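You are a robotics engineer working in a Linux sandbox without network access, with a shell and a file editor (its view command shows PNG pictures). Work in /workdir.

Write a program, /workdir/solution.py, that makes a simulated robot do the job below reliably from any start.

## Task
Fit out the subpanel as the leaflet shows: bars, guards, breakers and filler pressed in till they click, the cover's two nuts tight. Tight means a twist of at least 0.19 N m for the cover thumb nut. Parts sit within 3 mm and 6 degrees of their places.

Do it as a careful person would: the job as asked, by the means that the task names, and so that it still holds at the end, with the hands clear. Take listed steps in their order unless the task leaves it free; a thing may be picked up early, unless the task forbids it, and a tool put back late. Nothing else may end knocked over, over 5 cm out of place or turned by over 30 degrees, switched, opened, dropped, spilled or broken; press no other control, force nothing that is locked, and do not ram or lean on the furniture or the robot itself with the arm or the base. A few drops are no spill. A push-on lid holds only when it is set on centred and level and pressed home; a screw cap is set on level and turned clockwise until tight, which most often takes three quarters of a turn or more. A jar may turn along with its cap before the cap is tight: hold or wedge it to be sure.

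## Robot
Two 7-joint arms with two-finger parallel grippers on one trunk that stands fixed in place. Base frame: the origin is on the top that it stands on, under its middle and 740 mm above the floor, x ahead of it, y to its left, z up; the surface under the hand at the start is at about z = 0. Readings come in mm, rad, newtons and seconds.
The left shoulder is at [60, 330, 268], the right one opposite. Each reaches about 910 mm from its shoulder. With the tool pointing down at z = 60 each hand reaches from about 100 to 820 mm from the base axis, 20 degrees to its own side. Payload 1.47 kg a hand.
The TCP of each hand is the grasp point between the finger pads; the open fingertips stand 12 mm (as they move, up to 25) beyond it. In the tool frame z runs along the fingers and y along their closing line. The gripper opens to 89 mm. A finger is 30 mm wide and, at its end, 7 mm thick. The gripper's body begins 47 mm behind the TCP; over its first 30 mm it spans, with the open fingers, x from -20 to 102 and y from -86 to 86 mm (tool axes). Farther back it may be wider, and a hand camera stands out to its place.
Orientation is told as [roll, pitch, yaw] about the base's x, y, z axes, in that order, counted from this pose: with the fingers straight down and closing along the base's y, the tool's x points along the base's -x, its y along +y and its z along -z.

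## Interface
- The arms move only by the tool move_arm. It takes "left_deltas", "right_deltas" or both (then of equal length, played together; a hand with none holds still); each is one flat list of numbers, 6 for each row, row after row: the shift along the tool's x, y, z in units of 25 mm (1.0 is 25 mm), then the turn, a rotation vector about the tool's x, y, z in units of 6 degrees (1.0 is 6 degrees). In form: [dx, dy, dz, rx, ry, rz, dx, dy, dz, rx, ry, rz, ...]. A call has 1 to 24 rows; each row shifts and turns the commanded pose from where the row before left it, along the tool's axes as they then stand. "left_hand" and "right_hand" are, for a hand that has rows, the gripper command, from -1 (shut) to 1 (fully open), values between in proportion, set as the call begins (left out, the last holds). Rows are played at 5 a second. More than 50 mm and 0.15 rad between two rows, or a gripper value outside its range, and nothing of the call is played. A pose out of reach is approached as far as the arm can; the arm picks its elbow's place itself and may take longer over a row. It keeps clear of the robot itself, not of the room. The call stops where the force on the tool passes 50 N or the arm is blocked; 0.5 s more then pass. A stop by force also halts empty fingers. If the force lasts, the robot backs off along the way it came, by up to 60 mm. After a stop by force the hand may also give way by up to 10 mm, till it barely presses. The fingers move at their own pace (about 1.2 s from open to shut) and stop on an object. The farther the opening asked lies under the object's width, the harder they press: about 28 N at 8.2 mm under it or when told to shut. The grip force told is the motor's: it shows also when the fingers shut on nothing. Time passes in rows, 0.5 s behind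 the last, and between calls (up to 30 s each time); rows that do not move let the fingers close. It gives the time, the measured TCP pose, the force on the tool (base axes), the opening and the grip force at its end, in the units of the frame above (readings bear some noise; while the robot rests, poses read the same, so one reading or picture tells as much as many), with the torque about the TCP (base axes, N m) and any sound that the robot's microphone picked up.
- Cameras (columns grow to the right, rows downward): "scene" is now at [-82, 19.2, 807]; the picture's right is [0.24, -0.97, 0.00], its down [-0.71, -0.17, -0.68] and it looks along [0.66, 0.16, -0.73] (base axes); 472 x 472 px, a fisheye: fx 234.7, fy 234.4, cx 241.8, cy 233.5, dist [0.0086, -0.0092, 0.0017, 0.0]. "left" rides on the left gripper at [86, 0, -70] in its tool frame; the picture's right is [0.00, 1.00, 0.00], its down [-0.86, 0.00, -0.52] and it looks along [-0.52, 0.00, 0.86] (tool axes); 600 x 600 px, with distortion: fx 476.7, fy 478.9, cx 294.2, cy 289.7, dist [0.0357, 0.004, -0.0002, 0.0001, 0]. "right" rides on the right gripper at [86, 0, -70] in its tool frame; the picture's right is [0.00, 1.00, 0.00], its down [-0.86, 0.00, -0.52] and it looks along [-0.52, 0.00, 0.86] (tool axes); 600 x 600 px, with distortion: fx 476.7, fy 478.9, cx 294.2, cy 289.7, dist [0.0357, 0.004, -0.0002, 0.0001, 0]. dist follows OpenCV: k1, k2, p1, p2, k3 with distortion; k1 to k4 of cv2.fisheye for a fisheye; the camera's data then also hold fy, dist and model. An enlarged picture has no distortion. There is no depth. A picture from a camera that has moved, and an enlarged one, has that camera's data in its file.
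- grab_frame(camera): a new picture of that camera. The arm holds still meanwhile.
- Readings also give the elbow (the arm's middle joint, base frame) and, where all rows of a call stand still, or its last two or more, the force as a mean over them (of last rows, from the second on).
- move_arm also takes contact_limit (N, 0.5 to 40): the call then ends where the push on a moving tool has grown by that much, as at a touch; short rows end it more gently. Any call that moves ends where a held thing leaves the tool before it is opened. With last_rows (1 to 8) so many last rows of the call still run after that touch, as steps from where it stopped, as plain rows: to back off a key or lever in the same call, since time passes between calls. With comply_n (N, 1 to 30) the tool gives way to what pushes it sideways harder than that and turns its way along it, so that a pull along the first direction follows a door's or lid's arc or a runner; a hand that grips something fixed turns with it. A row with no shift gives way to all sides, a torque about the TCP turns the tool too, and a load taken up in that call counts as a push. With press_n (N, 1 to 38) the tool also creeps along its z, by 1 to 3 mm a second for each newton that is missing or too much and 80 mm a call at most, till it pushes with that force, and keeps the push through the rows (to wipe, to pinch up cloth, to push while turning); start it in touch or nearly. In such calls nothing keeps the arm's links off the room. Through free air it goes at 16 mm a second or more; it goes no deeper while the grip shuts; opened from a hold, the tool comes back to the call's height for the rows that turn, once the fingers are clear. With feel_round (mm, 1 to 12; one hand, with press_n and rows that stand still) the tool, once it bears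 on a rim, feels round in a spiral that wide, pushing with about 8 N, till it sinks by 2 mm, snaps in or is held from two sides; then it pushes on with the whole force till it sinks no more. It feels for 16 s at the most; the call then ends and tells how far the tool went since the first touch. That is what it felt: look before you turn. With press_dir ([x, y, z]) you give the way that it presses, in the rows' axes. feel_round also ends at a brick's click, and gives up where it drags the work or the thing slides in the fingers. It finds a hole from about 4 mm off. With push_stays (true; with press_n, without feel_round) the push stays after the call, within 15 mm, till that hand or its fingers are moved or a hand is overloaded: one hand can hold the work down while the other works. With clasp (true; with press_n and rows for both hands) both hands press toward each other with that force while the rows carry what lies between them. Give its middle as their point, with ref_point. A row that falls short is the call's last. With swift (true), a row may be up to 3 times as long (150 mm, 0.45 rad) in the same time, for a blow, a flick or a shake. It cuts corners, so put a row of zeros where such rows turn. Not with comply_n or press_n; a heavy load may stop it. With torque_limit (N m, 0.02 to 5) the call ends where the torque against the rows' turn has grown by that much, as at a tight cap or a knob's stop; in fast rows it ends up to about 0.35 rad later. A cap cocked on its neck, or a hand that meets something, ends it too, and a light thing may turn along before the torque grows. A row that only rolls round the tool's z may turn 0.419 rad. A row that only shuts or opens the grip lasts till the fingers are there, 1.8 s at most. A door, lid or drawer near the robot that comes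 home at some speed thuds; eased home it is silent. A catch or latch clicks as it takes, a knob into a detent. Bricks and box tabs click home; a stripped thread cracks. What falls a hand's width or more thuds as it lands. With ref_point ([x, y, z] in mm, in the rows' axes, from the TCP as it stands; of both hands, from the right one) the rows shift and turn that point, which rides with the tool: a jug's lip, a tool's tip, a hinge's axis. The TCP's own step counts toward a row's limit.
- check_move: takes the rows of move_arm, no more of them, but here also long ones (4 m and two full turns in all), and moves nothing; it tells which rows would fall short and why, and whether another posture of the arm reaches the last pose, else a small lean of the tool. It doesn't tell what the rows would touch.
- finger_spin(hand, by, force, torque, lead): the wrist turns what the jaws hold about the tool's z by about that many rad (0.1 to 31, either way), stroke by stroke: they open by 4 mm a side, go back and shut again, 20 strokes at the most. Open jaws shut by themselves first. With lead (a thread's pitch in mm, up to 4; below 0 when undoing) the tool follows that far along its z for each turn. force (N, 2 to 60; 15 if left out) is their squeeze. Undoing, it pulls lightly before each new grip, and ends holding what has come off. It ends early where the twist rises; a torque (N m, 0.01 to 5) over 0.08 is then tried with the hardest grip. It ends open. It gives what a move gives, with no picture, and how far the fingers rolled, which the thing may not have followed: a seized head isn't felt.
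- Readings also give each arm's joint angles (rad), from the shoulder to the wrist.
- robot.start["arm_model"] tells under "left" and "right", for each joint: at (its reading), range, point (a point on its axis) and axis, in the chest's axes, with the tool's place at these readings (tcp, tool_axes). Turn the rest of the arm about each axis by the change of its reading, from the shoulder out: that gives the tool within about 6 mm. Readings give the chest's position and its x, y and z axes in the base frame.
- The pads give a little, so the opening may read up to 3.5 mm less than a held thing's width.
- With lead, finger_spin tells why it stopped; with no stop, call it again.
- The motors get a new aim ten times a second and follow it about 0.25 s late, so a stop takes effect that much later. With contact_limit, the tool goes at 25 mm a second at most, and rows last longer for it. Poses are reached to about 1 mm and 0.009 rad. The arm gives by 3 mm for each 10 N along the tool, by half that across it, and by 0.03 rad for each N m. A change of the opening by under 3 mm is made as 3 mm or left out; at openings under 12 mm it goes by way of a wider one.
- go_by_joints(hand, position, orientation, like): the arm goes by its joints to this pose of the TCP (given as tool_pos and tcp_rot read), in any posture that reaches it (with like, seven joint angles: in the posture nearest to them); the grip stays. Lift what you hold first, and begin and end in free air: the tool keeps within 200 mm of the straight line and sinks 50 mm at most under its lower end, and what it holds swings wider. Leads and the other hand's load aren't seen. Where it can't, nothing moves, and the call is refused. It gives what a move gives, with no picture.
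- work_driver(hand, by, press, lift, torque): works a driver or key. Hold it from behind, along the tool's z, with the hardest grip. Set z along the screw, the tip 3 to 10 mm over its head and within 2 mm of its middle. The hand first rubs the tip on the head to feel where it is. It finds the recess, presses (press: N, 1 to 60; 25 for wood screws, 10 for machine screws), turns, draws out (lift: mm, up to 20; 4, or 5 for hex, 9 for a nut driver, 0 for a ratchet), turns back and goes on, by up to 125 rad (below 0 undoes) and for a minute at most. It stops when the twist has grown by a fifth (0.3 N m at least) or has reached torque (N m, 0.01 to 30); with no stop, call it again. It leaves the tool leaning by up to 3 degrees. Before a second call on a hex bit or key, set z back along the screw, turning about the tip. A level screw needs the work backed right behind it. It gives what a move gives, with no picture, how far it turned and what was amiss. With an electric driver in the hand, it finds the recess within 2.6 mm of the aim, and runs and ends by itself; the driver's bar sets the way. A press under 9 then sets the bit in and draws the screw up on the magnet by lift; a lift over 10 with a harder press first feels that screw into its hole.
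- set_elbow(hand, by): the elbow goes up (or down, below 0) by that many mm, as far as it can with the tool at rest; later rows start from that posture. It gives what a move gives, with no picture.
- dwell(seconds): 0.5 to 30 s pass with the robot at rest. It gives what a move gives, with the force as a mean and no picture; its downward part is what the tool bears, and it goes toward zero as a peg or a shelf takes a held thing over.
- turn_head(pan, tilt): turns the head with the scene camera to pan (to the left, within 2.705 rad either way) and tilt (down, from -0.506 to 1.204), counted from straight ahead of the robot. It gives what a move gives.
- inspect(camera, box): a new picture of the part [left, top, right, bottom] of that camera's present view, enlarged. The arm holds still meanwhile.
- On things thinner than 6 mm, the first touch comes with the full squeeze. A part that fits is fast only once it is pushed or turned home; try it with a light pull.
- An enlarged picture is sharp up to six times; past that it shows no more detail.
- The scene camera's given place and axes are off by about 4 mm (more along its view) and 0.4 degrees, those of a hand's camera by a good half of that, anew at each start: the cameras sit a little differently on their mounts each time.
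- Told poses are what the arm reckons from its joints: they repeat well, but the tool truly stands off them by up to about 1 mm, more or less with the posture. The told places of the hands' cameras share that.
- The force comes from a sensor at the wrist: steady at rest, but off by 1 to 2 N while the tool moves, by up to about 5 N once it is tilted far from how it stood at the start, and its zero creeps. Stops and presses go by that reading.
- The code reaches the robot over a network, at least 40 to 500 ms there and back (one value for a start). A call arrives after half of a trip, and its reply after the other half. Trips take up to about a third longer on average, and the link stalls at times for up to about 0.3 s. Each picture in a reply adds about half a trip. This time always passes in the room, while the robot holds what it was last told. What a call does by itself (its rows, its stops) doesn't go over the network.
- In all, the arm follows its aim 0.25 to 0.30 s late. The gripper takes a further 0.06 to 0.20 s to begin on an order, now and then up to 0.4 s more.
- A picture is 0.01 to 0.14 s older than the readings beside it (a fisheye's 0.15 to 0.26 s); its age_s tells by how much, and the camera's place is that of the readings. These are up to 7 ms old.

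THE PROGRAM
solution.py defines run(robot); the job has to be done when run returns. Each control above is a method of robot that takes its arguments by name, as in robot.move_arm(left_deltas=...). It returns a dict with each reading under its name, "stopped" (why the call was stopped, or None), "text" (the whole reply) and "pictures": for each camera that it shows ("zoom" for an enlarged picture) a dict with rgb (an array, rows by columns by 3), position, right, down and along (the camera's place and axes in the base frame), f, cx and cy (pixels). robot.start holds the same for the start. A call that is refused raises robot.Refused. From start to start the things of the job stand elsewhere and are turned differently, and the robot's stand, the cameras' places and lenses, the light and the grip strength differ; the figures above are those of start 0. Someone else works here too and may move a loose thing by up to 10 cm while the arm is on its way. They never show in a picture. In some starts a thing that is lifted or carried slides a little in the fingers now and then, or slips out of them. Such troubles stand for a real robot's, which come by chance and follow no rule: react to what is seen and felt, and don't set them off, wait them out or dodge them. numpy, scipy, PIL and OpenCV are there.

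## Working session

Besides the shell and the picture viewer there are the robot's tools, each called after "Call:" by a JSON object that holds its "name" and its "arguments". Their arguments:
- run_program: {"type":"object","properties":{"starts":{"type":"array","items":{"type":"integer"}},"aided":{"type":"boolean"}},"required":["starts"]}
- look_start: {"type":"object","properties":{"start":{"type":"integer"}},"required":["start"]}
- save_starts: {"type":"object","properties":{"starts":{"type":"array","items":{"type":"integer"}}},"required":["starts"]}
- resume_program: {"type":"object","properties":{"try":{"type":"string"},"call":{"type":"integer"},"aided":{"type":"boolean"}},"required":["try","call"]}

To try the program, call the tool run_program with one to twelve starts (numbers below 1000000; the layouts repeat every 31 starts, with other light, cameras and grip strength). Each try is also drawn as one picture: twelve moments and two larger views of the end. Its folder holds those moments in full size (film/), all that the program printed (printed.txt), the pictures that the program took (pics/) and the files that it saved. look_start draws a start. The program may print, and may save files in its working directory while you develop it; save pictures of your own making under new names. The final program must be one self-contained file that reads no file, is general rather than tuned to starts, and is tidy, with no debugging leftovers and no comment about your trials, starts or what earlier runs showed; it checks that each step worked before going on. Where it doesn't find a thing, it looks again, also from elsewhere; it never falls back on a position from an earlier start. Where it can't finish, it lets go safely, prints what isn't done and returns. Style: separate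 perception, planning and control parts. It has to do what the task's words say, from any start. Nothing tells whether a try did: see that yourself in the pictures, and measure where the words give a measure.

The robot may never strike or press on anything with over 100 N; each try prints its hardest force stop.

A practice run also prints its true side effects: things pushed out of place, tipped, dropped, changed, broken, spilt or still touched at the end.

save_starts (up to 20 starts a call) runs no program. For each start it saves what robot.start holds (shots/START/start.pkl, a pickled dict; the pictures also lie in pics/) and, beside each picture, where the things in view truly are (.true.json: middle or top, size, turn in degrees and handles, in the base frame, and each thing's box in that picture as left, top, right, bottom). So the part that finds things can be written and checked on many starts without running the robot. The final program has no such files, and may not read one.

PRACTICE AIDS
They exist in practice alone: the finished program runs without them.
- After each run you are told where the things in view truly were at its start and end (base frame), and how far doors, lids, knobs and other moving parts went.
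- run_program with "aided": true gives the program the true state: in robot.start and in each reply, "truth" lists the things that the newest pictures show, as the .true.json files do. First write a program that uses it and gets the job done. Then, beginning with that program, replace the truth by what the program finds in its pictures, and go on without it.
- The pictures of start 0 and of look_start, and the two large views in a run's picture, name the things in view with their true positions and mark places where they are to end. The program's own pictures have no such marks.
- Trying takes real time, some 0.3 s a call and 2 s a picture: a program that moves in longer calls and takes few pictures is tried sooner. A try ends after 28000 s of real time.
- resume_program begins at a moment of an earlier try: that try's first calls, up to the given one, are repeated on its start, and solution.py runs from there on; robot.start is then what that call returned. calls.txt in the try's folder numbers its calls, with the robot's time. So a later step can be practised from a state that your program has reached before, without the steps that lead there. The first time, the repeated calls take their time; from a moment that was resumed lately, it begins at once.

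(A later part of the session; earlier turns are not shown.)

```bash
cd /workdir; cat src/a_geometry.py src/b_models.py
```

```text
import contextlib
import functools
import itertools
import math
from collections import Counter, namedtuple

import cv2
import numpy as np
from scipy.spatial import ConvexHull
from scipy.spatial.transform import Rotation

# =============================================================================
# Geometry: millimetres and radians; a pose is a 4 x 4 matrix
# =============================================================================

X, Y, Z = np.eye(3)
DEG = math.pi / 180


def pose(position=(0, 0, 0), rotation=np.eye(3)):
    T = np.eye(4)
    T[:3, :3], T[:3, 3] = rotation, position
    return T


def shift(x=0.0, y=0.0, z=0.0):
    return pose((x, y, z))


def turn(axis, angle):
    return pose(rotation=Rotation.from_rotvec(np.multiply(axis, angle)).as_matrix())


def flat(x, y, yaw):
    c, s = math.cos(yaw), math.sin(yaw)
    return np.array([[c, -s, 0, x], [s, c, 0, y], [0, 0, 1, 0], [0, 0, 0, 1]])


def nudge(v):
    """The pose of a shift and a rotation vector, six numbers."""
    return pose(v[:3], Rotation.from_rotvec(v[3:6]).as_matrix())


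def inverse(T):
    return pose(-T[:3, :3].T @ T[:3, 3], T[:3, :3].T)


def apply(T, points):
    return np.asarray(points, float) @ T[:3, :3].T + T[:3, 3]


def apply_each(poses, points):
    """The points under each of several poses."""
    return points @ poses[:, :3, :3].transpose(0, 2, 1) + poses[:, None, :3, 3]


def raised(T, by):
    return shift(z=by) @ T


def rotvec(T):
    return Rotation.from_matrix(T[:3, :3]).as_rotvec()


def norm(v):
    return np.linalg.norm(v, axis=-1)


def unit(v):
    return v / np.maximum(norm(v), 1e-9)[..., None]


def wrap(angle):
    return (angle + math.pi) % (2 * math.pi) - math.pi


def heading(v):
    return math.atan2(v[1], v[0])


def block(x, y, z, bevel=0.0):
    """Corners of a block given by three ranges, with all its edges bevelled."""
    spans = np.sort(np.array([x, y, z], float), axis=1)
    middle, half = spans.mean(1), np.diff(spans)[:, 0] / 2
    signs = np.array(list(itertools.product((-1, 1), repeat=3)))
    if not bevel:
        return middle + signs * half
    return np.vstack([middle + signs * (half - bevel * (1 - axis)) for axis in np.eye(3)])


def extrude(axis, span, outline):
    """Corners of a prism along x (0) or y (1); the outline is in the other of them and z."""
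    return np.array([(a, b, z) if axis == 0 else (b, a, z) for a in span for b, z in outline], float)


def lathe(x, y, outline, sides=16):
    """Corners of an upright round body; the outline is in radius and height."""
    angles = np.arange(sides) * 2 * math.pi / sides
    return np.array([(x + r * math.cos(a), y + r * math.sin(a), z) for r, z in outline for a in angles])


def surface(solids, spacing):
    """Points spread over these solids' faces, their corners among them."""
    points = list(solids)
    for a, b, c in np.vstack([solid[ConvexHull(solid).simplices] for solid in solids]):
        count = math.ceil(1.5 * max(norm(b - a), norm(c - a), norm(c - b)) / spacing)
        weights = np.mgrid[:count + 1, :count + 1].reshape(2, -1).T / count
        points.append(a + weights[weights.sum(1) <= 1] @ [b - a, c - a])
    points = np.vstack(points)
    return points[np.unique(np.floor(points / spacing), axis=0, return_index=True)[1]]


class Shape:
    """A union of convex solids, with its edges cut into short pieces for matching."""

    def __init__(self, solids, piece=8.0, marks=()):
        self.solids = [np.asarray(s, float) for s in solids]
        faces = [self._faces(s) for s in self.solids]
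        most = max(map(len, faces))
        self.faces = np.array([np.vstack([f, np.repeat(f[:1], most - len(f), 0)]) for f in faces])
        self.corners = np.vstack(self.solids)
        self.low, self.high = self.corners.min(0), self.corners.max(0)
        edges = [e for s, f in zip(self.solids, faces) for e in self._edges(s, f)]
        edges += [(np.array(a, float), np.array(b, float), n, n) for a, b, n in marks]
        pieces = []
        for number, (a, b, n1, n2) in enumerate(edges):
            count = math.ceil(norm(b - a) / piece)
            for k in range(count):
                pieces.append((a + (b - a) * (k + 0.5) / count, (b - a) / (2 * count), n1, n2, [number] * 3))
        pieces = np.array(pieces)
        middle, _, n1, n2, _ = pieces.transpose(1, 0, 2)
        seam = (self.holds(middle + 0.2 * (n1 - n2)) | self.holds(middle + 0.2 * (n2 - n1))) & ~self.holds(middle + 0.2 * (n1 + n2))
        self.middle, self.half, self.normal1, self.normal2, self.edge = pieces[~seam | (norm(n1 - n2) < 1e-6)].transpose(1, 0, 2)
        bend = (self.normal1 * self.normal2).sum(1)
        self.smooth = (bend > math.cos(25 * DEG)) & (bend < 0.9999)

    @staticmethod
    def _faces(corners):
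        equations = ConvexHull(corners).equations
        return equations[np.unique(equations.round(4), axis=0, return_index=True)[1]]

    @staticmethod
    def _edges(corners, faces):
        on = np.abs(corners @ faces[:, :3].T + faces[:, 3]) < 1e-3
        for i, j in zip(*np.nonzero(np.triu(on.T.astype(int) @ on, 1) >= 2)):
            ends = corners[on[:, i] & on[:, j]]
            along = ends @ np.cross(faces[i, :3], faces[j, :3])
            a, b = ends[along.argmin()], ends[along.argmax()]
            if norm(b - a) > 1.7:
                yield a, b, faces[i, :3], faces[j, :3]

    def holds(self, points, grow=0.0):
        """Which points lie in the shape."""
        return self.depth(points) > -grow

    def depth(self, points):
        """About how deep each point lies in the shape; below 0, how far outside."""
        return -np.min([(points @ faces[:, :3].T + faces[:, 3]).max(-1) for faces in self.faces], 0)

    def hides(self, eye, points, grow=-0.15):
        """Which points lie in or behind the shape, seen from the eye (both in its frame)."""
        hidden = np.zeros(len(points), bool)
        for faces in self.faces:
            depth = faces[:, :3] @ eye + faces[:, 3] - grow
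            slope = (points - eye) @ faces[:, :3].T
            cross = -depth / np.where(np.abs(slope) < 1e-9, 1e-9, slope)
            enter = np.where(slope <= -1e-9, cross, 0).max(1)
            leave = np.where(slope > -1e-9, cross, 1).min(1)
            hidden |= np.maximum(enter, 0) < np.minimum(leave, 1)
        return hidden

    def visible(self, eye):
        """Indices of the edge pieces that are seen from the eye."""
        sight = unit(eye - self.middle)
        front1, front2 = (sight * self.normal1).sum(1) > 0, (sight * self.normal2).sum(1) > 0
        index = np.nonzero(np.where(self.smooth, front1 ^ front2, front1 | front2))[0]
        return index[~self.hides(eye, self.middle[index])]



# =============================================================================
# Models: the subpanel, its parts, the leaflet's steps and the gripper.
# The box's x runs to the robot's right and its y away from the robot.
# =============================================================================

SIDES = (-1, 1)


def span(half, middle=0.0):
    return middle - half, middle + half


def ring(middle, radius, normal, sides=10):
    """The rim of a hole, as lines drawn on a face."""
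    spoke = radius * np.roll(normal, 1)
    points = [middle + apply(turn(normal, 2 * math.pi * k / sides), spoke) for k in range(sides)]
    return [(points[k - 1], points[k], normal) for k in range(sides)]


class Kind:
    """A sort of thing: how it looks, how it can lie, and between which faces it can be pinched.

    painted: (paint, solid) pairs.
    ups: the directions in it that can point up when it lies still; so many of the first are the usual ones.
    repeat: how often it looks the same in a full turn about its z.
    pinches: (axis, block): the block's two faces across that axis take the fingers.
    flips: axes about which half a turn leaves its outline nearly the same.
    pitch: a shift along its x that leaves most of its edges where they were.
    bulk: the solids that the arms keep clear of, if these are more than it has.
    """

    def __init__(self, name, painted, ups=(Z,), usual=1, repeat=1, pinches=(), flips=(), marks=(), piece=6.0, pitch=0, bulk=None):
        self.name, self.usual, self.repeat, self.pinches = name, usual, repeat, pinches
        self.paints = [paint for paint, _ in painted]
        self.shape = Shape([solid for _, solid in painted], piece, marks)
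        self.middle = (self.shape.low + self.shape.high) / 2
        self.radius = norm(self.shape.corners - self.middle).max()
        self.twins = [turn(Z, 2 * math.pi * k / repeat) for k in range(repeat)]
        self.slides = [shift(s * pitch) for s in SIDES if pitch]
        self.aliases = self.slides + [pose(self.middle) @ turn(axis, math.pi) @ pose(-self.middle) for axis in flips]
        self.bulk = bulk or self.shape.solids
        self.rests = [self.grounded(turn(unit(np.cross(up, Z)) if up[:2].any() else X, math.acos(up[2]))) for up in unit(np.array(ups))]

    def grounded(self, T):
        """A pose turned like this one, in which the thing lies on the table over the origin."""
        middle = apply(T, self.middle)
        return shift(-middle[0], -middle[1], -apply(T, self.shape.corners)[:, 2].min()) @ T

    def gap(self, A, B):
        """How far a thing's corners move, at most, between two poses."""
        return min(norm(apply(A @ twin - B, self.shape.corners)).max() for twin in self.twins)

    def rest_of(self, T):
        """The number of the rest that a thing in this pose is nearest to."""
        return int(np.argmax([max((T @ twin)[2, :3] @ rest[2, :3] for twin in self.twins) for rest in self.rests]))


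def breaker(name, half, body, handle, button=False):
    foot = [(-half, 14), (half, 14)] + [(s * (half - inset), z) for s in SIDES for inset, z in ((0, 2.5), (2.3, 0))]
    casing, nose = block(span(half), span(36), (14, 44), 1.2), block(span(half), span(21), (44, 64), 1.2)
    lever = block(span(half - 3), (-2, 7), (64, 73), 1.2)
    painted = [(body, extrude(1, (-36, 13.8), foot)), (body, extrude(1, (18.2, 36), foot)),
               (body, casing), (body, nose), (handle, lever)]
    if button:
        painted.append(("button", block(span(5), (9.5, 17.5), (64, 67), 0.6)))
    whole = block(span(half), span(36), (0, 44))
    pinches = [(1, whole), (1, nose), (0, whole), (0, block(span(half), span(21), (0, 64)))]
    pinches += [(2, block(span(half - 2), ys, (0, top))) for ys, top in (((-21, -2), 64), ((-2, 7), 73), ((-36, -22), 44), ((22, 36), 44))]
    return Kind(name, painted, (Z, X, -X, Y, -Y), 3, 1, pinches, [Z])


def bar(name, screws, paint):
    body, places = block(span(7 * screws + 1), span(6.5), (0, 16), 1.2), 14 * np.arange(screws) - 7 * (screws - 1)
    heads = [lathe(x, 0, [(3.9, 16), (3.9, 16.9)], 10) for x in places]
    holes = [line for x in places for s in SIDES for line in ring((x, s * 6.5, 8), 2.1, s * Y, 8)]
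    return Kind(name, [(paint, solid) for solid in [body] + heads], (Z, Y, X, -Z), 2, 2, [(axis, body) for axis in range(3)], [X], holes, pitch=14)


def tray(x, y, inner, floor, top, wall, lead, deep):
    """A holder on its pedestal: four walls, each with a sloping lead-in."""
    def section(middle, half, s):
        return [(middle + s * (half + out), z) for out, z in ((0, floor), (wall, floor), (wall, top), (lead, top), (0, top - deep))]
    solids = [block(span(inner[0] + wall, x), span(inner[1] + wall, y), (4, floor), 1)]
    for s in SIDES:
        solids += [extrude(0, span(inner[0], x), section(y, inner[1], s)),
                   extrude(1, span(inner[1] + wall, y), section(x, inner[0], s))]
    return solids


def bay(number):
    return (number - 4.5) * 25.4


RIM, PLATE = 66.0, 4.0  # the height of the box, and the thickness of its cover
HOLDERS, LUGS, STUDS = [(35, -66), (-60, 66)], [(30, 66), (75, 66)], [(116, 56), (-116, -70)]


def box():
    solids = [block(span(131), span(91), (0, 4))]
    for s in SIDES:
        solids += [block(span(135), (s * 91, s * 95), (0, RIM + 0.3)), block((s * 131, s * 135), span(91), (0, RIM + 0.3)),
                   block((s * 135, s * 157), span(11), (0, 3))]
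    solids += tray(0, 0, (101.9, 36.6), 19, 30, 5, 2, 3)
    solids += [extrude(1, span(36.6), [(bay(k + 0.5) + dx, z) for dx, z in ((-2.45, 19), (2.45, 19), (0, 21.6))]) for k in range(2, 8)]
    solids += [extrude(0, span(7, bay(k)), [(14.75, 19), (17.25, 19), (17.25, 28), (16, 31), (14.75, 28)]) for k in range(1, 9)]
    for (x, y), half in zip(HOLDERS, (36.5, 50.5)):
        solids += tray(x, y, (half, 7), 37, 41, 3.5, 1.8, 2)
    for x, y in LUGS:
        solids += [block(span(12, x), span(12, y), (4, 39), 1),
                   np.vstack([block(span(a, x), span(b, y), (39, top)) for a, b, top in ((7, 5, 51), (5, 7, 51), (5, 5, 53))])]
    for x, y in STUDS:
        solids += [lathe(x, y, [(7, 4), (7, RIM)]), lathe(x, y, [(3, RIM), (3, 82), (2, 83)])]
    return Kind("box", [("steel", solid) for solid in solids], piece=7.93)


def cover():
    plate = [block(span(137), (s * 22.2, s * 97), (0, PLATE)) for s in SIDES]
    plate += [block((s * 103, s * 137), span(22.2), (0, PLATE)) for s in SIDES]
    handle = block(span(28), (-50, -38), (PLATE - 2, 22), 2)
    marks = [line for x, y in STUDS for line in ring((x, y, PLATE), 4, Z, 12)]
    return Kind("cover", [("grey", solid) for solid in plate] + [("dark", handle)], pinches=[(1, handle)], marks=marks, piece=9.0)


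def guard():
    walls = [block(span(11), (s * 7.4, s * 11), (0, 15)) for s in SIDES] + [block((s * 7.4, s * 11), span(7.4), (0, 15)) for s in SIDES]
    painted = [("yellow", solid) for solid in walls + [block(span(11), span(11), (15, 19), 0.9)]]
    return Kind("guard", painted, (Z, X, -Z), 1, 4, [(axis, block(span(11), span(11), (0, 19))) for axis in (0, 1)], piece=5.0)


def nut():
    painted = [("brass", lathe(0, 0, [(12, 4.5), (12, 14)], 24)), ("brass", lathe(0, 0, [(7.7, 0), (7.7, 4.5)], 20))]
    pinches = [(1, block(span(4), span(12), (4.5, 14))), (2, block(span(6), span(6), (0, 14)))]
    return Kind("nut", painted, (Z, X, -Z), 1, 36, pinches, marks=ring((0, 0, 0), 4, -Z) + ring((0, 0, 14), 4, Z))


def filler():
    plug, handle = block(span(10.5), span(21.6), (0, 6)), block(span(6), span(16), (8, 18), 1.2)
    painted = [("dark", plug), ("dark", block(span(12), span(26), (6, 8))), ("dark", handle)]
    pinches = [(axis, solid) for axis in (0, 1) for solid in (handle, block(span(12), span(26), (4, 10)))]
    return Kind("filler", painted, (Z, (0.88, 0, -0.47), (0.97, 0, 0.24), -Z), 1, 2, pinches, piece=5.0)


BOX, COVER, GUARD, NUT, FILLER = box(), cover(), guard(), nut(), filler()
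GROUND_BAR, NEUTRAL_BAR = BARS = bar("ground bar", 5, "brass"), bar("neutral bar", 7, "silver")
MAIN = breaker("main breaker", 25, "dark", "white")
BLUE = breaker("blue breaker", 12, "dark", "blue")
RED = breaker("red breaker", 12, "grey", "red")
FAULT = breaker("ground fault breaker", 12, "white", "dark", button=True)
SLIM_BREAKERS = [BLUE, RED, FAULT]  # these differ in little but their colours
BREAKERS = [MAIN] + SLIM_BREAKERS
LEAFLET = Kind("leaflet", [("white", extrude(0, span(210), [(-96, 0), (-93, 0), (57, 265), (60, 265)])),
                           ("grey", block(span(210), (-92, 96), (0, 3)))], piece=20.0,
               bulk=[extrude(0, span(220), [(-96, 0), (62, 275), (75, 275), (100, 0)])])
COLUMN = Kind("arm's foot", [("white", lathe(0, 0, [(64, 0), (64, 12)])), ("white", lathe(0, 0, [(50, 12), (50, 330)])),
                             ("white", block((-112, -50), span(22), (15, 70)))], piece=50.0)
MAST = Kind("mast", [("grey", lathe(0, 0, [(51, 0), (51, 50)])), ("dark", block((-70, 78), span(27), (50, 130))),
                     ("dark", np.vstack([lathe(-5, 0, [(24, 130)]), lathe(-85, 0, [(24, 850)])]))], piece=100.0)
PARTS = [GROUND_BAR, NEUTRAL_BAR, GUARD, MAIN, BLUE, RED, FAULT, NUT, FILLER]

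WIDEST = 89.0
CAMERA = pose((86, 0, -70), turn(Y, -0.5434)[:3, :3] @ turn(Z, math.pi / 2)[:3, :3])  # in the tool's frame
PAD = 15.5  # half the width of a finger


def fingertip(width):
    """How far the fingertips stand beyond the TCP at this opening."""
    return math.sqrt(55 ** 2 - (width / 2 - 8.9) ** 2) - 29.5


def fingers(width):
    tip, inner = fingertip(width), width / 2
    solids = []
    for s in SIDES:
        solids += [block(span(PAD), (s * inner, s * (inner + 7)), (tip - 42, tip)),
                   block(span(8.5), (s * (inner + 7), s * (inner + 13)), (tip - 46, tip - 10))]
    return solids


def hand(width):
    """The gripper behind its fingers, with its camera."""
    tip, inner = fingertip(width), width / 2
    link = [(inner + 5, tip - 42), (inner + 16, tip - 42), (inner + 38, tip - 65), (inner + 48, tip - 76), (inner + 36, tip - 86), (inner, tip - 70)]
    camera = block((73, 117), span(14), (-100, -62))
    return [extrude(0, span(12), [(s * y, z) for y, z in link]) for s in SIDES] + [
        np.vstack([block(span(22), span(50), (-60, -47)), block(span(38), span(45), (-150, -130))]),
        block((-58, -32), span(16), (-120, -82)), camera, np.vstack([block((80, 95), span(8), (-100, -85)), block((30, 40), span(8), (-135, -120))])]


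def about_pads(T):
    """A motion about the middle of the pads, in the tool's frame."""
    return shift(z=15) @ T @ shift(z=-15)


def hanging(position, yaw, lean=0.0):
    """A tool pose with the camera toward yaw; lean tips the fingers toward the camera's side."""
    return pose(position) @ turn(Z, yaw) @ turn(X, math.pi) @ turn(Y, lean)


Grip = namedtuple("Grip", "tool width")  # the tool's pose in the thing's frame, and the thing's width there
Step = namedtuple("Step", "name kind seat grips aside", defaults=[0])  # aside: 1 if its only neighbour is on its left


def from_above(width, tip, places, yaws=(0, math.pi)):
    """Grips with the fingertips at this height of a part, which leave them room at its seat."""
    return [Grip(hanging((x, y, tip + fingertip(width)), yaw), width) for x, y in places for yaw in yaws]


def leaflet_steps():
    along_bar = from_above(13, 6, [(x, 0) for x in (0, -10, 10, -20, 20)])
    steps = [Step(kind.name, kind, shift(*at, 37), along_bar) for kind, at in zip(BARS, HOLDERS)]
    steps += [Step(f"{which} guard", GUARD, shift(*at, 39), from_above(22, 5, [(0, 0)], (math.pi / 2, -math.pi / 2)))
              for which, at in zip(("left", "right"), LUGS)]
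    steps += [Step(f"{kind.name} in bay {int(n)}", kind, shift(bay(n), 0, 19), from_above(42, 46, [(5 * aside, 0)]), aside)
              for kind, n, aside in ((MAIN, 1.5, 0), (BLUE, 3, 1), (BLUE, 6, 0), (RED, 4, 1), (RED, 5, 0), (FAULT, 7, 1))]
    steps += [Step(COVER.name, COVER, shift(z=RIM), from_above(12, 6.5, [(0, -44)]))]
    steps += [Step(f"{which} nut", NUT, shift(*at, RIM + PLATE), from_above(24, 3.5, [(0, 0)], np.arange(4) * math.pi / 2))
              for which, at in zip(("far", "near"), STUDS)]
    return steps + [Step(FILLER.name, FILLER, shift(bay(8), 0, RIM), from_above(32, 9.5, [(4.5, 0)]), 1)]
```

```bash
cd /workdir; cat src/c_matching.py src/e_kinematics.py; cat dev/hook.py dev/exp13.py dev/lg.sh dev/ed.py dev/lib.py dev/build.py
```

```text
# =============================================================================
# Perception, part 1: pictures, and matching shapes to their edges
# =============================================================================


def fill(image, points, value=1):
    """Paints the convex hull of these points."""
    cv2.fillConvexPoly(image, cv2.convexHull(np.rint(np.clip(points, -3e4, 3e4) * 8).astype(np.int32)), value, shift=3)


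def widen(image, by):
    """Spreads the highest values of an image by so many pixels; below 0, the lowest."""
    size = 2 * round(abs(by)) + 1
    disc = cv2.getStructuringElement(cv2.MORPH_ELLIPSE, (size, size))
    return (cv2.dilate if by > 0 else cv2.erode)(image.astype(np.uint8) if image.dtype == bool else image, disc)


class View:
    """An undistorted picture of a hand's camera; mount is the camera's true pose, counted from the told one."""

    def __init__(self, picture, camera="", mount=np.eye(4), blockers=()):
        self.camera, self.rgb, self.f = camera, np.asarray(picture["rgb"]), picture["f"]
        self.centre = np.array([picture["cx"], picture["cy"]])
        self.size = len(self.rgb[0]), len(self.rgb)
        axes = np.array([picture["right"], picture["down"], picture["along"]]).T
        self.told = pose(picture["position"], Rotation.from_matrix(axes).as_matrix())
        self.pose, self.tool = self.told @ mount, self.told @ inverse(CAMERA)
        self.blockers = list(blockers)  # (shape, pose) of known things that may hide others
        self.tone = cv2.GaussianBlur(np.sqrt(self.rgb.astype(np.float32) / 255), (0, 0), 0.7)

    def pixels(self, points):
        """Pixels of points in the camera's frame."""
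        return points[..., :2] / np.maximum(points[..., 2:], 1.0) * self.f + self.centre

    def project(self, points):
        return self.pixels(apply(inverse(self.pose), points))

    def ground(self, pixels, height=0.0):
        """Where the rays of these pixels meet a level plane."""
        rays = (np.asarray(pixels, float) - self.centre) / self.f
        rays = np.concatenate([rays, np.ones_like(rays[..., :1])], -1) @ self.pose[:3, :3].T
        return self.pose[:3, 3] + rays * (height - self.pose[2, 3]) / np.minimum(rays[..., 2:], -0.02)

    def inside(self, pixels, margin=2):
        return ((pixels > margin) & (pixels < np.subtract(self.size, 1 + margin))).all(-1)

    def blocked(self, points, own=None):
        """Which points lie behind the known things; own: the (shape, pose) that they belong to."""
        hidden = np.zeros(len(points), bool)
        for shape, T in self.blockers:
            if not (own and shape is own[0] and norm(T[:3, 3] - own[1][:3, 3]) < (15 if shape.high[0] < 100 else 100)):
                back = inverse(T)
                hidden |= shape.hides(apply(back, self.pose[:3, 3]), apply(back, points), 0.3)
        return hidden

    def outline(self, solids, T, grow=0):
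        """The pixels that these solids cover, and so many more all round."""
        mask = np.zeros(self.size[::-1], np.uint8)
        for solid in solids:
            corners = apply(inverse(self.pose) @ T, solid)
            ahead, behind = corners[corners[:, 2] >= 20], corners[corners[:, 2] < 20]
            cuts = behind + (ahead[:, None] - behind) * (20 - behind[:, 2:]) / (ahead[:, None, 2:] - behind[:, 2:])
            if len(ahead):
                fill(mask, self.pixels(np.vstack([ahead, cuts.reshape(-1, 3)])))
        return widen(mask, grow) > 0

    def sample(self, pixels, image=None):
        image = self.tone if image is None else image
        rows = pixels.reshape(len(pixels), -1, 2).astype(np.float32)
        values = cv2.remap(image, rows, None, cv2.INTER_LINEAR, borderMode=cv2.BORDER_REPLICATE)
        return values.reshape(pixels.shape[:-1] + image.shape[2:])


class Edges:
    """The picture's edges that run beside the visible edge pieces of a shape."""

    def __init__(self, view, shape, T, reach):
        """T is the shape's pose in the camera's frame; reach is how far to look, in mm."""
        index = shape.visible(inverse(T)[:3, 3])
        middle, half = apply(T, shape.middle[index]), shape.half[index] @ T[:3, :3].T
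        at = view.pixels(middle)
        run = view.pixels(middle + 0.8 * half) - at
        keep = view.inside(at, 4) & (middle[:, 2] > 30) & (norm(run) > 1.0)
        keep[keep] = ~view.blocked(apply(view.pose, middle[keep]), (shape, view.pose @ T))
        self.view, self.index, self.points = view, index[keep], shape.middle[index[keep]]
        self.at, self.across = at[keep], unit(run[keep])[:, ::-1] * (1, -1)
        self.pixel = middle[keep, 2] / view.f  # mm for each pixel
        self.weight = np.minimum(1, norm(run[keep]) * self.pixel / 2.5)
        self.offset, self.strength = np.zeros((2, len(self.at), 1))
        if len(self.at):
            self._find_peaks(run[keep], reach)

    def _find_peaks(self, run, reach):
        count = int(np.clip(2 * reach / np.median(self.pixel), 8, 160))
        steps = np.arange(-count - 2, count + 3) / 2
        along = np.linspace(-1, 1, 7)[:, None] * run[:, None, None]
        profile = self.view.sample(self.at[:, None, None] + steps[:, None, None] * self.across[:, None, None] + along)
        profile = profile.mean(2)
        slope = norm(profile[:, 2:] - profile[:, :-2])
        before, here, after = slope[:, :-2], slope[:, 1:-1], slope[:, 2:]
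        peak = (here > before) & (here >= after)
        offset = steps[2:-2] + 0.25 * (after - before) / np.maximum(2 * here - before - after, 1e-6)
        strength = np.where(peak, here ** 2 / (here ** 2 + 0.015 ** 2), 0) * (0.75 + 0.25 * here / (here + 0.05))
        best = np.argsort(-strength, axis=1)[:, :4 + count // 8]
        self.offset = np.take_along_axis(np.where(peak, offset, 0), best, 1) * self.pixel[:, None]
        self.strength = np.take_along_axis(strength, best, 1)

    def moved(self, T):
        """How far each piece moves across itself, in mm, if the shape has this pose instead."""
        return ((self.view.pixels(apply(T, self.points)) - self.at) * self.across).sum(1) * self.pixel

    def likeness(self, moved, blur):
        """For pieces moved by so much: how well they lie on each of the edges found."""
        width = np.hypot(blur, 0.55 * self.pixel).reshape((-1,) + (1,) * moved.ndim)
        spread = (len(self.at),) + (1,) * (moved.ndim - 1) + (self.offset.shape[1],)
        gap = (moved[..., None] - self.offset.reshape(spread)) / width
        return self.strength.reshape(spread) * np.exp(-0.5 * gap ** 2)


class Match:
    """Finds the numbers x for which shapes lie best on the edges of pictures.

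    Each term is (view, shape, place); place(x) is the shape's pose in that view's camera.
    """

    def __init__(self, terms, spread, start=None):
        self.terms, self.spread = terms, np.asarray(spread, float)
        self.x = np.zeros(len(spread)) if start is None else np.array(start, float)
        self.support = self.seen = 0.0
        self.doubt = self.spread.copy()

    def _measure(self, reach):
        self.edges = [Edges(view, shape, place(self.x), reach) for view, shape, place in self.terms]
        steps = np.diag(self.spread * 1e-3)
        self.slopes = [np.stack([e.moved(place(self.x + step)) * 1e3 for step in steps], 1)
                       for e, (_, _, place) in zip(self.edges, self.terms)]
        return sum(len(e.at) for e in self.edges) >= 4

    def search(self, reach, tries=1500):
        """Look for the best fit among all that move the edges by up to about reach mm."""
        if not self._measure(reach):
            return self
        rng = np.random.default_rng(0)
        slopes = np.vstack(self.slopes)
        values, axes = np.linalg.eigh(slopes.T @ slopes / len(slopes))
        scale = np.sqrt(np.maximum(values, 1e-9))
        grid = np.linspace(-reach, reach, 161)
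        rows = np.arange(len(slopes))[:, None]
        best, width = np.zeros((1, len(self.x))), reach / 2.5
        while width > 0.15:
            table = np.vstack([e.weight[:, None] * e.likeness(np.tile(grid, (len(e.at), 1)), 0.15 + width / 4).max(2)
                               for e in self.edges])
            table[:, (0, -1)] = 0
            jitter = rng.standard_normal((tries, len(self.x))) * np.minimum(1, width / scale)
            trials = np.vstack([best, best[np.arange(tries) % len(best)] + jitter @ axes.T])
            cells = np.clip(np.rint((slopes @ trials.T / reach + 1) * 80), 0, 160).astype(int)
            score = table[rows, cells].mean(0) - 0.002 * ((trials + self.x / self.spread) ** 2).sum(1)
            best, width = trials[np.argsort(-score)[:40]], width * 0.6
        self.x = self.x + best[0] * self.spread
        return self

    def refine(self, blurs=(0.5, 0.3, 0.15)):
        """Settle on the nearest edges; support then tells what share of the pieces lie on one."""
        for blur in blurs:
            if not self._measure(4 * blur + 1):
                self.support = self.seen = 0.0
                return self
            step = np.zeros(len(self.x))
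            for _ in range(6):
                normal, pull = np.eye(len(step)), -self.x / self.spread
                for e, slopes in zip(self.edges, self.slopes):
                    like = e.likeness(slopes @ step, blur)
                    like *= (e.weight / (like.sum(1) + 0.1) / (0.3 ** 2 + e.pixel ** 2))[:, None]
                    normal += slopes.T @ (slopes * like.sum(1)[:, None])
                    pull = pull + slopes.T @ (like * e.offset).sum(1)
                step = np.linalg.solve(normal, pull)
            self.x = self.x + step * self.spread
        self.doubt = np.sqrt(np.diag(np.linalg.inv(normal))) * self.spread
        self.fits = [e.likeness(slopes @ step, 0.3).max(1, initial=0) for e, slopes in zip(self.edges, self.slopes)]
        self.seen = sum(e.weight.sum() for e in self.edges)
        self.support = sum(e.weight @ fit for e, fit in zip(self.edges, self.fits)) / self.seen
        return self


# =============================================================================
# Planning, part 1: the arms' kinematics
# =============================================================================

FINGERS_DOWN = np.diag([-1.0, 1.0, -1.0])  # the tool's axes at zero roll, pitch and yaw


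def tool_pose(position, angles):
    return pose(position, Rotation.from_euler("xyz", angles).as_matrix() @ FINGERS_DOWN)


def tool_angles(T):
    R = T[:3, :3] @ FINGERS_DOWN
    yaw = math.atan2(R[1, 0], R[0, 0])
    rest = flat(0, 0, -yaw)[:3, :3] @ R
    return [math.atan2(-rest[1, 2], rest[1, 1]), math.atan2(-rest[2, 0], rest[0, 0]), yaw]


class Kinematics:
    def __init__(self, start, side):
        model, chest = start["arm_model"][side], np.array(start["chest position"])
        self.zero = np.array(model["at"])
        self.low, self.high = np.array(model["range"]).T + [[0.06], [-0.06]]
        self.points, self.axes = np.array(model["point"]) + chest, unit(np.array(model["axis"]))
        self.tool = pose(np.array(model["tcp"]) + chest, Rotation.from_matrix(np.transpose(model["tool_axes"])).as_matrix())
        self.base, self.sense = self.points[0, :2], np.sign(self.axes[0, 2])
        self.cross = np.array([np.cross(np.eye(3), axis) for axis in self.axes])

    def forward(self, joints):
        """Tool poses, and each joint's point and axis, for rows of joint angles."""
        angles = np.atleast_2d(joints) - self.zero
        rotation, offset = np.tile(np.eye(3), (len(angles), 1, 1)), np.zeros((len(angles), 3))
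        points, axes = [], []
        for angle, point, axis, cross in zip(angles.T[..., None, None], self.points, self.axes, self.cross):
            points.append(rotation @ point + offset)
            axes.append(rotation @ axis)
            rotation = rotation @ (np.eye(3) + np.sin(angle) * cross + (1 - np.cos(angle)) * (cross @ cross))
            offset = points[-1] - rotation @ point
        tools = np.tile(np.eye(4), (len(angles), 1, 1))
        tools[:, :3, :3], tools[:, :3, 3] = rotation @ self.tool[:3, :3], rotation @ self.tool[:3, 3] + offset
        return tools, np.stack(points, 1), np.stack(axes, 1)

    def spine(self, joints):
        """Points along the middle of the forearm, and of the wrist."""
        tools, points, axes = self.forward(joints)
        back = axes[:, 4] * np.sign(((points[:, 3] - points[:, 4]) * axes[:, 4]).sum(1))[:, None]
        bulge = np.array([(0, 45), (60, 50), (120, 30)]) @ np.stack([back, axes[:, 5]], 1)  # the forearm bends round the wrist
        return (points[:, 4, None] + np.hstack([np.arange(0, 301, 50)[:, None] * back[:, None], bulge]),
                tools[:, None, :3, 3] - np.arange(165, 260, 45)[:, None] * tools[:, None, :3, 2])

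    def upright_posture(self, goals):
        """A first guess with the elbow up and the arm in one plane."""
        wrist = goals[:, :2, 3] - 250 * goals[:, :2, 2] - self.base
        swing = np.arctan2(wrist[:, 1], wrist[:, 0])
        yaw = np.arctan2(goals[:, 1, 0] + goals[:, 0, 1], goals[:, 0, 0] - goals[:, 1, 1])
        joints = np.tile([0, 0.2, 0, 1.9, 0, 1.05, 0], (len(goals), 1))
        joints[:, 0], joints[:, 6] = self.sense * swing, -self.sense * wrap(yaw - swing)
        return joints

    def solve(self, goals, seeds=None, rounds=40, elbow_up=True):
        """Joint angles for tool poses, and whether they reach them."""
        goals = np.reshape(goals, (-1, 4, 4))
        joints = self.upright_posture(goals) if seeds is None else np.broadcast_to(seeds, (len(goals), 7))
        for left in range(rounds, -1, -1):
            tools, points, axes = self.forward(joints)
            twist = Rotation.from_matrix(goals[:, :3, :3] @ tools[:, :3, :3].transpose(0, 2, 1)).as_rotvec()
            error = np.hstack([(goals[:, :3, 3] - tools[:, :3, 3]) / 300, twist])
            if not left:
                return joints, norm(error) < 0.002
            slopes = np.concatenate([np.cross(axes, tools[:, None, :3, 3] - points) / 300, axes], 2)
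            solver = slopes @ np.linalg.inv(slopes.transpose(0, 2, 1) @ slopes + 1e-3 * np.eye(6))
            drift = joints * [0, 0, -0.4, 0, 0, 0, 0] * (elbow_up and left > 8)
            step = drift + np.einsum("nij,nj->ni", solver, error - np.einsum("nij,ni->nj", slopes, drift))
            step *= np.minimum(1, 0.35 / np.maximum(np.abs(step).max(1, keepdims=True), 1e-9))
            joints = np.clip(joints + step, self.low, self.high)


# ---------------- development hooks (never in the final file)
import pickle,time,base64,zlib,os
np.set_printoptions(precision=2,suppress=True,linewidth=200)
_log=open('log.txt','w'); _G=dict(n=0,clock=0,truth={},t0=time.time(),job=None)
def LOG(*a): print(f"[{_G['n']} {_G['clock']:.0f}s {time.time()-_G['t0']:.0f}]",*a,file=_log,flush=True)
def SAY(*a): LOG(*a); _print(*a)
_print=print
def print(*a,**k):
    if 'file' not in k: LOG('PRINT',*a)
    _print(*a,**k)
def six(T): return np.append(T[:3,3],rotvec(T)/DEG)
class Spy:
    def __init__(s,r): s._r=r; s.start=r.start; s.Refused=r.Refused
< truncated lines 276-301 >
...d(t[0]):t[0] for t in match.terms}.values())
    for j,v in enumerate(views):
        im=cv2.resize((255*(v.rgb/255.)**0.65).astype('uint8'),None,fx=1.5,fy=1.5,interpolation=cv2.INTER_CUBIC)
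        for (view,sh,place),e,fit in zip(match.terms,match.edges,getattr(match,'fits',[])):
            if view is not v: continue
            T=place(match.x); i=e.index
            a=(v.pixels(apply(T,sh.middle[i]-0.4*sh.half[i]))+.5)*1.5-.5; b=(v.pixels(apply(T,sh.middle[i]+0.4*sh.half[i]))+.5)*1.5-.5
            for p,q,f in zip(a,b,fit): cv2.line(im,tuple((p*16).astype(int)),tuple((q*16).astype(int)),(0,255,255) if f>0.4 else (255,60,200),1,cv2.LINE_AA,4)
        cv2.imwrite(f"o{_G['n']:04d}_{tag}{j or ''}.jpg",im[...,::-1],[1,80])
def keep(tag,view,**k):
    pickle.dump(dict(png=cv2.imencode('.png',view.rgb)[1],f=view.f,centre=view.centre,told=view.told,pose=view.pose,camera=view.camera,
        things=[(t.kind.name,t.pose,t.loose) for t in _G['job'].world.things],width=_G['job'].body.arms[view.camera].width,truth=_G['truth'],**k),open(f"k{_G['n']:04d}_{tag}.pkl",'wb'))
def wrapf(name,after,owner=None):
    f=getattr(owner,name) if owner else globals()[name]
    def g(*a,**k):
        r=f(*a,**k); after(r,*a,**k); return r
    if owner: setattr(owner,name,g)
    else: globals()[name]=g
def _hand(r,view,kind,held,reach):
    LOG(' in hand',kind.name,six(shift(z=-15)@r[0]@inverse(held)@shift(z=15)),'sup %.2f seen %.0f'%(r[1].support,r[1].seen),r[1].doubt[:3]); draw_match('hand',r[1]); keep('hand',view,kind=kind.name,held=held)
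wrapf('fit_in_hand',_hand)
def _box(r,view,things,about): LOG(' box fit',r[1].x*[1,1,1,1e3,1e3,1e3],'sup %.2f seen %.0f'%(r[1].support,r[1].seen)); draw_match('box',r[1])
wrapf('fit_box',_box)
def _cal(r,views,things): LOG(' calib',r[2].x*[1,1,1e3,1,1,1,1e3,1e3,1e3],'sup %.2f'%r[2].support,len(views),r[2].doubt[:6]); draw_match('cal',r[2])
wrapf('calibrate',_cal)
def _lying(r,view,kind,T,reach):
    LOG(' pregrasp',kind.name,reach,'merit %.2f'%r[0],'moved',(r[1]-T)[:3,3],'%.1f'%kind.gap(r[1],T))
    if _G.get('pre')!=_G['n']: _G['pre']=_G['n']; draw_match('pre',_G['near']); keep('pre',view,kind=kind.name,T=T)
wrapf('fit_near',lambda r,*a:_G.update(near=r[1]))
wrapf('fit_lying',_lying)
def _rum(r,s):
    LOG(' RUMMAGE',s.kind.name,'merit %.2f'%r[0],apply(r[1],s.kind.middle),'up',r[1][2,:3],[(o['name'],o['centre'],o['tilt']) for o in _G['truth'] if norm(np.array(o['centre'])-apply(r[1],s.kind.middle))<40])
    s.rate(r[1],1); draw_match('rum',_G['near'])
    for k,v in enumerate(s.views): keep(f'rum{k}',v,kind=s.kind.name,T=r[1])
wrapf('best',_rum,Rummage)
wrapf('search',lambda r,s,kind,count=1,spot=None:spot is None or LOG(' searched',kind.name,count,spot),Scout)
def _id(r,finder,at,kinds,*a,**k):
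    LOG(' identify',r and '%.2f %s rest %d'%(r[0],r[1].kind.name,r[1].kind.rest_of(r[1].pose)),finder.view.ground(at,10)[:2]); keep('id',finder.view,at=at,mat=finder.mat,found=r and (r[0],r[1].kind.name,r[1].pose))
wrapf('identify',_id,Finder)
def _rv(r,s,point): LOG(' reviewed',point,[(t.kind.name,t.kind.rest_of(t.pose),t.middle) for t in s.world.things if t.loose and norm(t.middle-point)<200],[(o['name'],o['centre'],o['tilt']) for o in _G['truth'] if norm(np.array(o['centre'])-point)<200])
wrapf('review',_rv,Scout)
def _loc(r,s,arm,kind,seat): LOG(' off seat',kind.name,'%.1f'%r,'sup %.2f'%_G['near'].support); draw_match('seat',_G['near'])
wrapf('off_seat',_loc,Scout)
_fin=Handler.finish
def finish(s): LOG('FINISH',s.kind.name); return _fin(s)
Handler.finish=finish
def _cf(r,s,arm,thing):
    if r is None: LOG(' REPLAN',thing.kind.name)
wrapf('confirm',_cf,Scout)
def _lean(T): return math.degrees(math.atan2(T[2,0],-T[2,2]))
_pick=Handler.pick
def pick(s):
    thing,m=s.thing,s.move
    LOG('MOVE',thing.kind.name,m.side,'from',thing.middle,'r%d'%thing.kind.rest_of(thing.pose),'final' if m.final else 'rest %d'%thing.kind.rest_of(m.goal),'lean %.0f>%.0f w %.0f/%.0f'%(_lean(thing.pose@m.grip.tool),_lean(m.goal@m.grip.tool),m.grip.width,m.opening),'to',m.goal[:3,3]); return _pick(s)
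Handler.pick=pick
_touch=Arm.touch
def touch(s,goal,step,force):
    r=_touch(s,goal,step,force); LOG(' TOUCH',r,(s.tool-goal)[:3,3],s.clicked); return r
Arm.touch=touch
wrapf('shortfall',lambda r,s:r and LOG(' SHORT',r),Handler)
_arr=Arm._check_arrival
def arr(s,goal,*a):
    e=s.tool[:3,3]-goal[:3,3]; _G.setdefault('E',[]).append((_G['n'],*e,*rotvec(pose(rotation=s.tool[:3,:3]@goal[:3,:3].T))/DEG))
    if norm(e)>2: LOG('  MISS',e,'F',s.force,s.text[:300].replace('\n',' | ') if norm(e)>6 else '')
    return _arr(s,goal,*a)
Arm._check_arrival=arr
KINDS={k.name:k for k in PARTS+[BOX,COVER,LEAFLET,COLUMN,MAST]}
def state(job,robot):
    w=job.world
    return dict(things=[(t.kind.name,t.pose,t.loose,t in w.fitted) for t in w.things],maps=[np.packbits(m) for m in(w.clear,w.strange,w.table)],mats=w.mats,todo=len(job.todo),refused=job.planner.refused,
        arms={k:(a.mount,a.calibrated,a.aim) for k,a in job.body.arms.items()},start={k:v for k,v in robot.start.items() if k in('arm_model','chest position')},n=_G['n'])
def restore(job,d):
    w=job.world; w.things[:]=[Thing(KINDS[n],T,l) for n,T,l,_ in d['things']]; w.fitted=[t for t,e in zip(w.things,d['things']) if e[3]]; w.box=[t for t in w.things if t.kind is BOX][0]
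    w.clear,w.strange,w.table=[np.unpackbits(m).reshape(w.clear.shape)>0 for m in d['maps']]; w.inland=widen(w.table,-8)>0; w.mats=d['mats']; job.todo=job.todo[len(job.todo)-d['todo']:]; job.planner.refused=d['refused']
    if hasattr(job,'body'):
        for k,a in job.body.arms.items(): a.mount,a.calibrated,aim=d['arms'][k]; a.aim=aim if norm(aim[:3,3]-a.tool[:3,3])<3 else a.tool
_adv=Job.advance
def advance(s,step,*a):
    LOG('STEP',step.name); pickle.dump(state(s,_G['robot']),open(f"s{_G['n']:04d}.pkl",'wb')); return _adv(s,step,*a)
Job.advance=advance
RESUME=None
import traceback
class TimeUp(BaseException): pass
def work(s):
    _G['failed']=[]
    while s.todo and len(_G['failed'])<2:
        try: s.do(s.todo[0])
        except Exception as e:
            print('FAILED',s.todo[0].name,repr(e)[:200]); LOG(traceback.format_exc()); _G['failed'].append(s.todo[0].name)
            if s.body.load: return
        s.todo.pop(0)
Job.work=work
LIMIT=8000
def run(robot):
    d=RESUME and pickle.loads(zlib.decompress(base64.b64decode(RESUME)))
    robot=_G['robot']=Spy(robot)
    if d: robot.start={**robot.start,**d['start']}; _G['n']=d['n']
    job=_G['job']=Job(robot)
    try:
        if d: restore(job,d)
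        else: job.prepare(); LOG('FOUND',Counter(t.kind.name for t in job.world.things if t.loose))
        job.work()
    except Setback as e: print('Stopped:',e)
    except TimeUp: print('TIME UP')
    finally:
        if job.world.box: pickle.dump(state(job,robot),open('end.pkl','wb'))
        global LIMIT; LIMIT+=200
        try: job.leave()
        except TimeUp: pass
        np.save('E.npy',np.array(_G.get('E',[]))); LOG('END',{k:(v[0],round(v[1]/v[0],1)) for k,v in _G.get('T',{}).items()},'cpu %.0f'%time.process_time()); _print('left',len(job.todo),'failed',_G.get('failed'),'calls',_G['n'],'clock',_G['clock'],'real %.0f'%(time.time()-_G['t0']))

# one forced drop over the box in some runs; the job then goes on as it would
_lineup=Handler.line_up; _rng=np.random.default_rng(int.from_bytes(os.urandom(2),'big'))
_G['dropat']=int(_rng.integers(14)) if _rng.random()<0.7 else -1
def line_up(s):
    job=_G['job']; k=14-len(job.todo)
    if k!=_G['dropat']: return _lineup(s)
    _G['dropat']=-1
    arm=s.arm; load=s.body.load; goal=s.move.goal; box=job.world.box.pose
    off=box[:3,3]-goal[:3,3]; off[2]=0
    m=apply(goal,s.kind.middle); P=pose(m+off*_rng.uniform(0,0.7)+np.append(_rng.normal(0,12,2),0))@flat(0,0,_rng.normal(0,0.35 if s.kind is not COVER else 0.12))@pose(-m)@goal
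    tool=P@inverse(load.pose); tool=tool@turn(Y,_rng.normal(0,0.15))
    low=apply(tool@load.pose,s.kind.shape.corners)[:,2].min(); tool=raised(tool,(_rng.uniform(70,100) if k<5 else _rng.uniform(103,115))-low)
    s.body.travel(arm,tool); arm.line(tool,5,8); arm.grip(89); arm._play([[0]*6]*8)
    SAY('FORCED DROP',s.kind.name,tool[:3,3])
    raise Setback('forced drop',arm.tool[:3,3])
Handler.line_up=line_up
#!/bin/bash
sed 's/stopped in row \([0-9]*\) (left hand): the force on the tool changed.*/TOUCH/; s/move_arm l //; s/  */ /g; s/left_hand/h/; s/contact_limit/cl/; s/array//g; s/ M \[[^]]*\]//; s/hardest press of base, trunk or arm so far/press/; s/(left hand)//; s/; the command.*//' runs/$1/log.txt
def sub(f,a,b):
    f=f if '/' in f else [x for x in __import__('glob').glob('/workdir/src/*.py') if x.split('/')[-1].startswith(f)][0]
    s=open(f).read(); assert s.count(a)==1,(f,s.count(a),a); open(f,'w').write(s.replace(a,b))
def between(f,a,z,b):
    """replaces from a up to (not including) z; z None: to the end"""
    f=f if '/' in f else [x for x in __import__('glob').glob('/workdir/src/*.py') if x.split('/')[-1].startswith(f)][0]
    s=open(f).read(); assert s.count(a)==1,(f,s.count(a),a); i=s.index(a); j=len(s) if z is None else s.index(z,i+len(a)); open(f,'w').write(s[:i]+b+s[j:])
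import glob,pickle,sys,os,time
sys.path.insert(0,'/workdir/dev')
def load_src(g,upto='z'):
    for f in sorted(glob.glob('/workdir/src/*.py')):
        if os.path.basename(f)[0]<=upto: exec(compile(open(f).read(),f,'exec'),g)
load_src(globals(),os.environ.get('UPTO','z'))
np.set_printoptions(precision=2,suppress=True,linewidth=200)
def pk(path): return pickle.load(open(path,'rb'))[0]
def overlay(view,items,scale=1,gamma=0.7,crop=None,img=None):
    """items: (shape, shape->camera pose[,colour])"""
    im=(255*(view.rgb/255.)**gamma).astype('uint8') if img is None else img
    im=cv2.resize(im,None,fx=scale,fy=scale,interpolation=cv2.INTER_CUBIC)
    for it in items:
        sh,T=it[:2]; col=it[2] if len(it)>2 else (0,255,255)
        i=sh.visible(inverse(T)[:3,3])
        i=i[~view.blocked(apply(view.pose@T,sh.middle[i]))]
        a=(view.pixels(apply(T,sh.middle[i]-0.55*sh.half[i]))+.5)*scale-.5; b=(view.pixels(apply(T,sh.middle[i]+0.55*sh.half[i]))+.5)*scale-.5
        for p,q in zip(a,b):
            if max(abs(p).max(),abs(q).max())<2e4: cv2.line(im,tuple((p*16).astype(int)),tuple((q*16).astype(int)),col,1,cv2.LINE_AA,4)
    if crop is not None:
        x0,y0,x1,y1=[int(max(0,v*scale)) for v in crop]; im=im[y0:y1,x0:x1]
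    return im
def sheet(ims,out='/tmp/m.png',cols=3,size=None):
    from PIL import Image
    size=size or max(max(i.shape[:2]) for i in ims)
    W=Image.new('RGB',(size*min(cols,len(ims)),size*((len(ims)+cols-1)//cols)))
    for k,a in enumerate(ims):
        if a.size==0: continue
        im=Image.fromarray(np.ascontiguousarray(a)); s=size/max(im.size)
        if abs(s-1)>1e-3: im=im.resize((max(1,int(im.size[0]*s)),max(1,int(im.size[1]*s))),Image.LANCZOS)
        W.paste(im,(size*(k%cols),size*(k//cols)))
    W.save(out)
def text(im,s,y=12):
    im=np.ascontiguousarray(im); cv2.putText(im,s,(3,y),0,0.42,(0,0,0),3); cv2.putText(im,s,(3,y),0,0.42,(255,255,0),1); return im
def edge_offsets(match,shape,names=None,minn=3):
    """per model edge, the 3d displacement which the pictures ask for"""
    rows={}
    for e,(view,sh,place) in zip(match.edges,match.terms):
        if sh is not shape or not len(e.at): continue
        T=place(match.x); J=np.stack([(e.moved(T@pose(a*0.01))-e.moved(T))*100 for a in np.eye(3)],1)
        like=e.likeness(e.moved(T),0.5); k=like.argmax(1)
        for i in range(len(k)):
            if like[i,k[i]]>0.1: rows.setdefault(int(sh.edge[e.index[i],0]),[]).append((J[i],e.offset[i,k[i]]-e.moved(T)[i],1/(0.1+e.pixel[i])))
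    for n,r in sorted(rows.items()):
        if len(r)<minn: continue
        J=np.array([a[0] for a in r]);o=np.array([a[1] for a in r]);w=np.array([a[2] for a in r])
        ww=w.copy()
        for _ in range(8):
            d=np.linalg.solve((J*ww[:,None]**2).T@J+np.eye(3)*1.0,(J*ww[:,None]**2).T@o); ww=w/np.sqrt(1+((J@d-o)/0.15)**2)
        m=shape.edge[:,0]==n; mid=shape.middle[m].mean(0); ax=np.abs(shape.half[m][0]).argmax()
        print('xyz'[ax],'mid',mid,'len %.0f'%(2*norm(shape.half[m]).sum()),'n',len(r),'d',d,'rms %.2f'%np.median(np.abs(J@d-o)))
KINDS={k.name:k for k in PARTS+[BOX,COVER,LEAFLET,COLUMN,MAST]}
def load_state(path):
    d=pickle.load(open(path,'rb')); w=World([Thing(KINDS[n],T,l) for n,T,l,_ in d['things']]); w.fitted=[t for t,e in zip(w.things,d['things']) if e[3]]; w.box=[t for t in w.things if t.kind is BOX][0]
    w.clear,w.strange,w.table=[np.unpackbits(m).reshape(w.clear.shape)>0 for m in d['maps']]; w.mats=d['mats']; w.inland=widen(w.table,-8)>0
    P=Planner(d['start'],w); P.refused=d['refused']; return w,P,leaflet_steps()[-d['todo']:],d
def draw_world(w):
    im=np.zeros(w.clear.shape+(3,),np.uint8); im[w.table]=(70,70,70); im[w.clear]=(60,120,60); im[w.strange]=(255,0,0)
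    for th in w.things:
        for so in th.kind.shape.solids: stamp(im,apply(th.pose,so),(255,255,0) if th.loose else (150,150,255))
    return im[::-1,::-1].copy()
def load_view(path):
    d=pickle.load(open(path,'rb')); T=d['told']
    v=View(dict(rgb=cv2.imdecode(d['png'],1),f=d['f'],cx=d['centre'][0],cy=d['centre'][1],right=T[:3,0],down=T[:3,1],along=T[:3,2],position=T[:3,3]),d['camera'],inverse(T)@d['pose'])
    v.blockers=[(finger_shape(round(d['width'])),v.tool)]+[(KINDS[n].shape,T) for n,T,l in d['things'] if not l]
    return v,d
def lean(T): return math.degrees(math.atan2(T[2,0],-T[2,2]))
def crop_on(v,kind,T,margin=8,items=None,size=400):
    px=v.project(apply(T,kind.shape.corners)); c=(px.min(0)+px.max(0))/2; h=(px.max(0)-px.min(0)).max()/2+margin
    return overlay(v,[(kind.shape,inverse(v.pose)@T)] if items is None else items,size/2/h,crop=(*(c-h),*(c+h)))
def dump_pose(v,d): return d['T'] if 'T' in d else v.tool@d['held']
import json
def run_of(i): return sorted(glob.glob(f'/workdir/runs/02[356]_start{i}'))[-1]
def pic_views(run,n=None):
    out=[]
    for f in sorted(glob.glob(run+'/pics/*_zoom.json'))[:n]:
        j=json.load(open(f)); j['rgb']=cv2.imread(f[:-5]+'.png')[...,::-1].copy(); v=View(j); v.blockers=[(finger_shape(89),v.tool),(COLUMN.shape,shift(60,330)),(COLUMN.shape,shift(60,-330)),(MAST.shape,shift())]; out.append(v)
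    return out
def truth_of(i):
    out={}
    for f in glob.glob(f'/workdir/shots/{i}/pics/*.true.json'):
        t=json.load(open(f))
        for o in (t['things'] if isinstance(t,dict) else t): out[o['name'],tuple(o['centre'])]=o
    return list(out.values())
"""build.py [final | dev [state.pkl] [extra.py]]"""
import sys,glob,zlib,base64,ast
s=''.join(open(f).read() for f in sorted(glob.glob('/workdir/src/*.py')))
if sys.argv[1]!='final':
    s+=open('/workdir/dev/hook.py').read()
    for a in sys.argv[2:]:
        s+='\nRESUME=%r\n'%base64.b64encode(zlib.compress(open(a,'rb').read())).decode() if a.endswith('.pkl') else open(a).read()
ast.parse(s); open('/workdir/solution.py','w').write(s)
```

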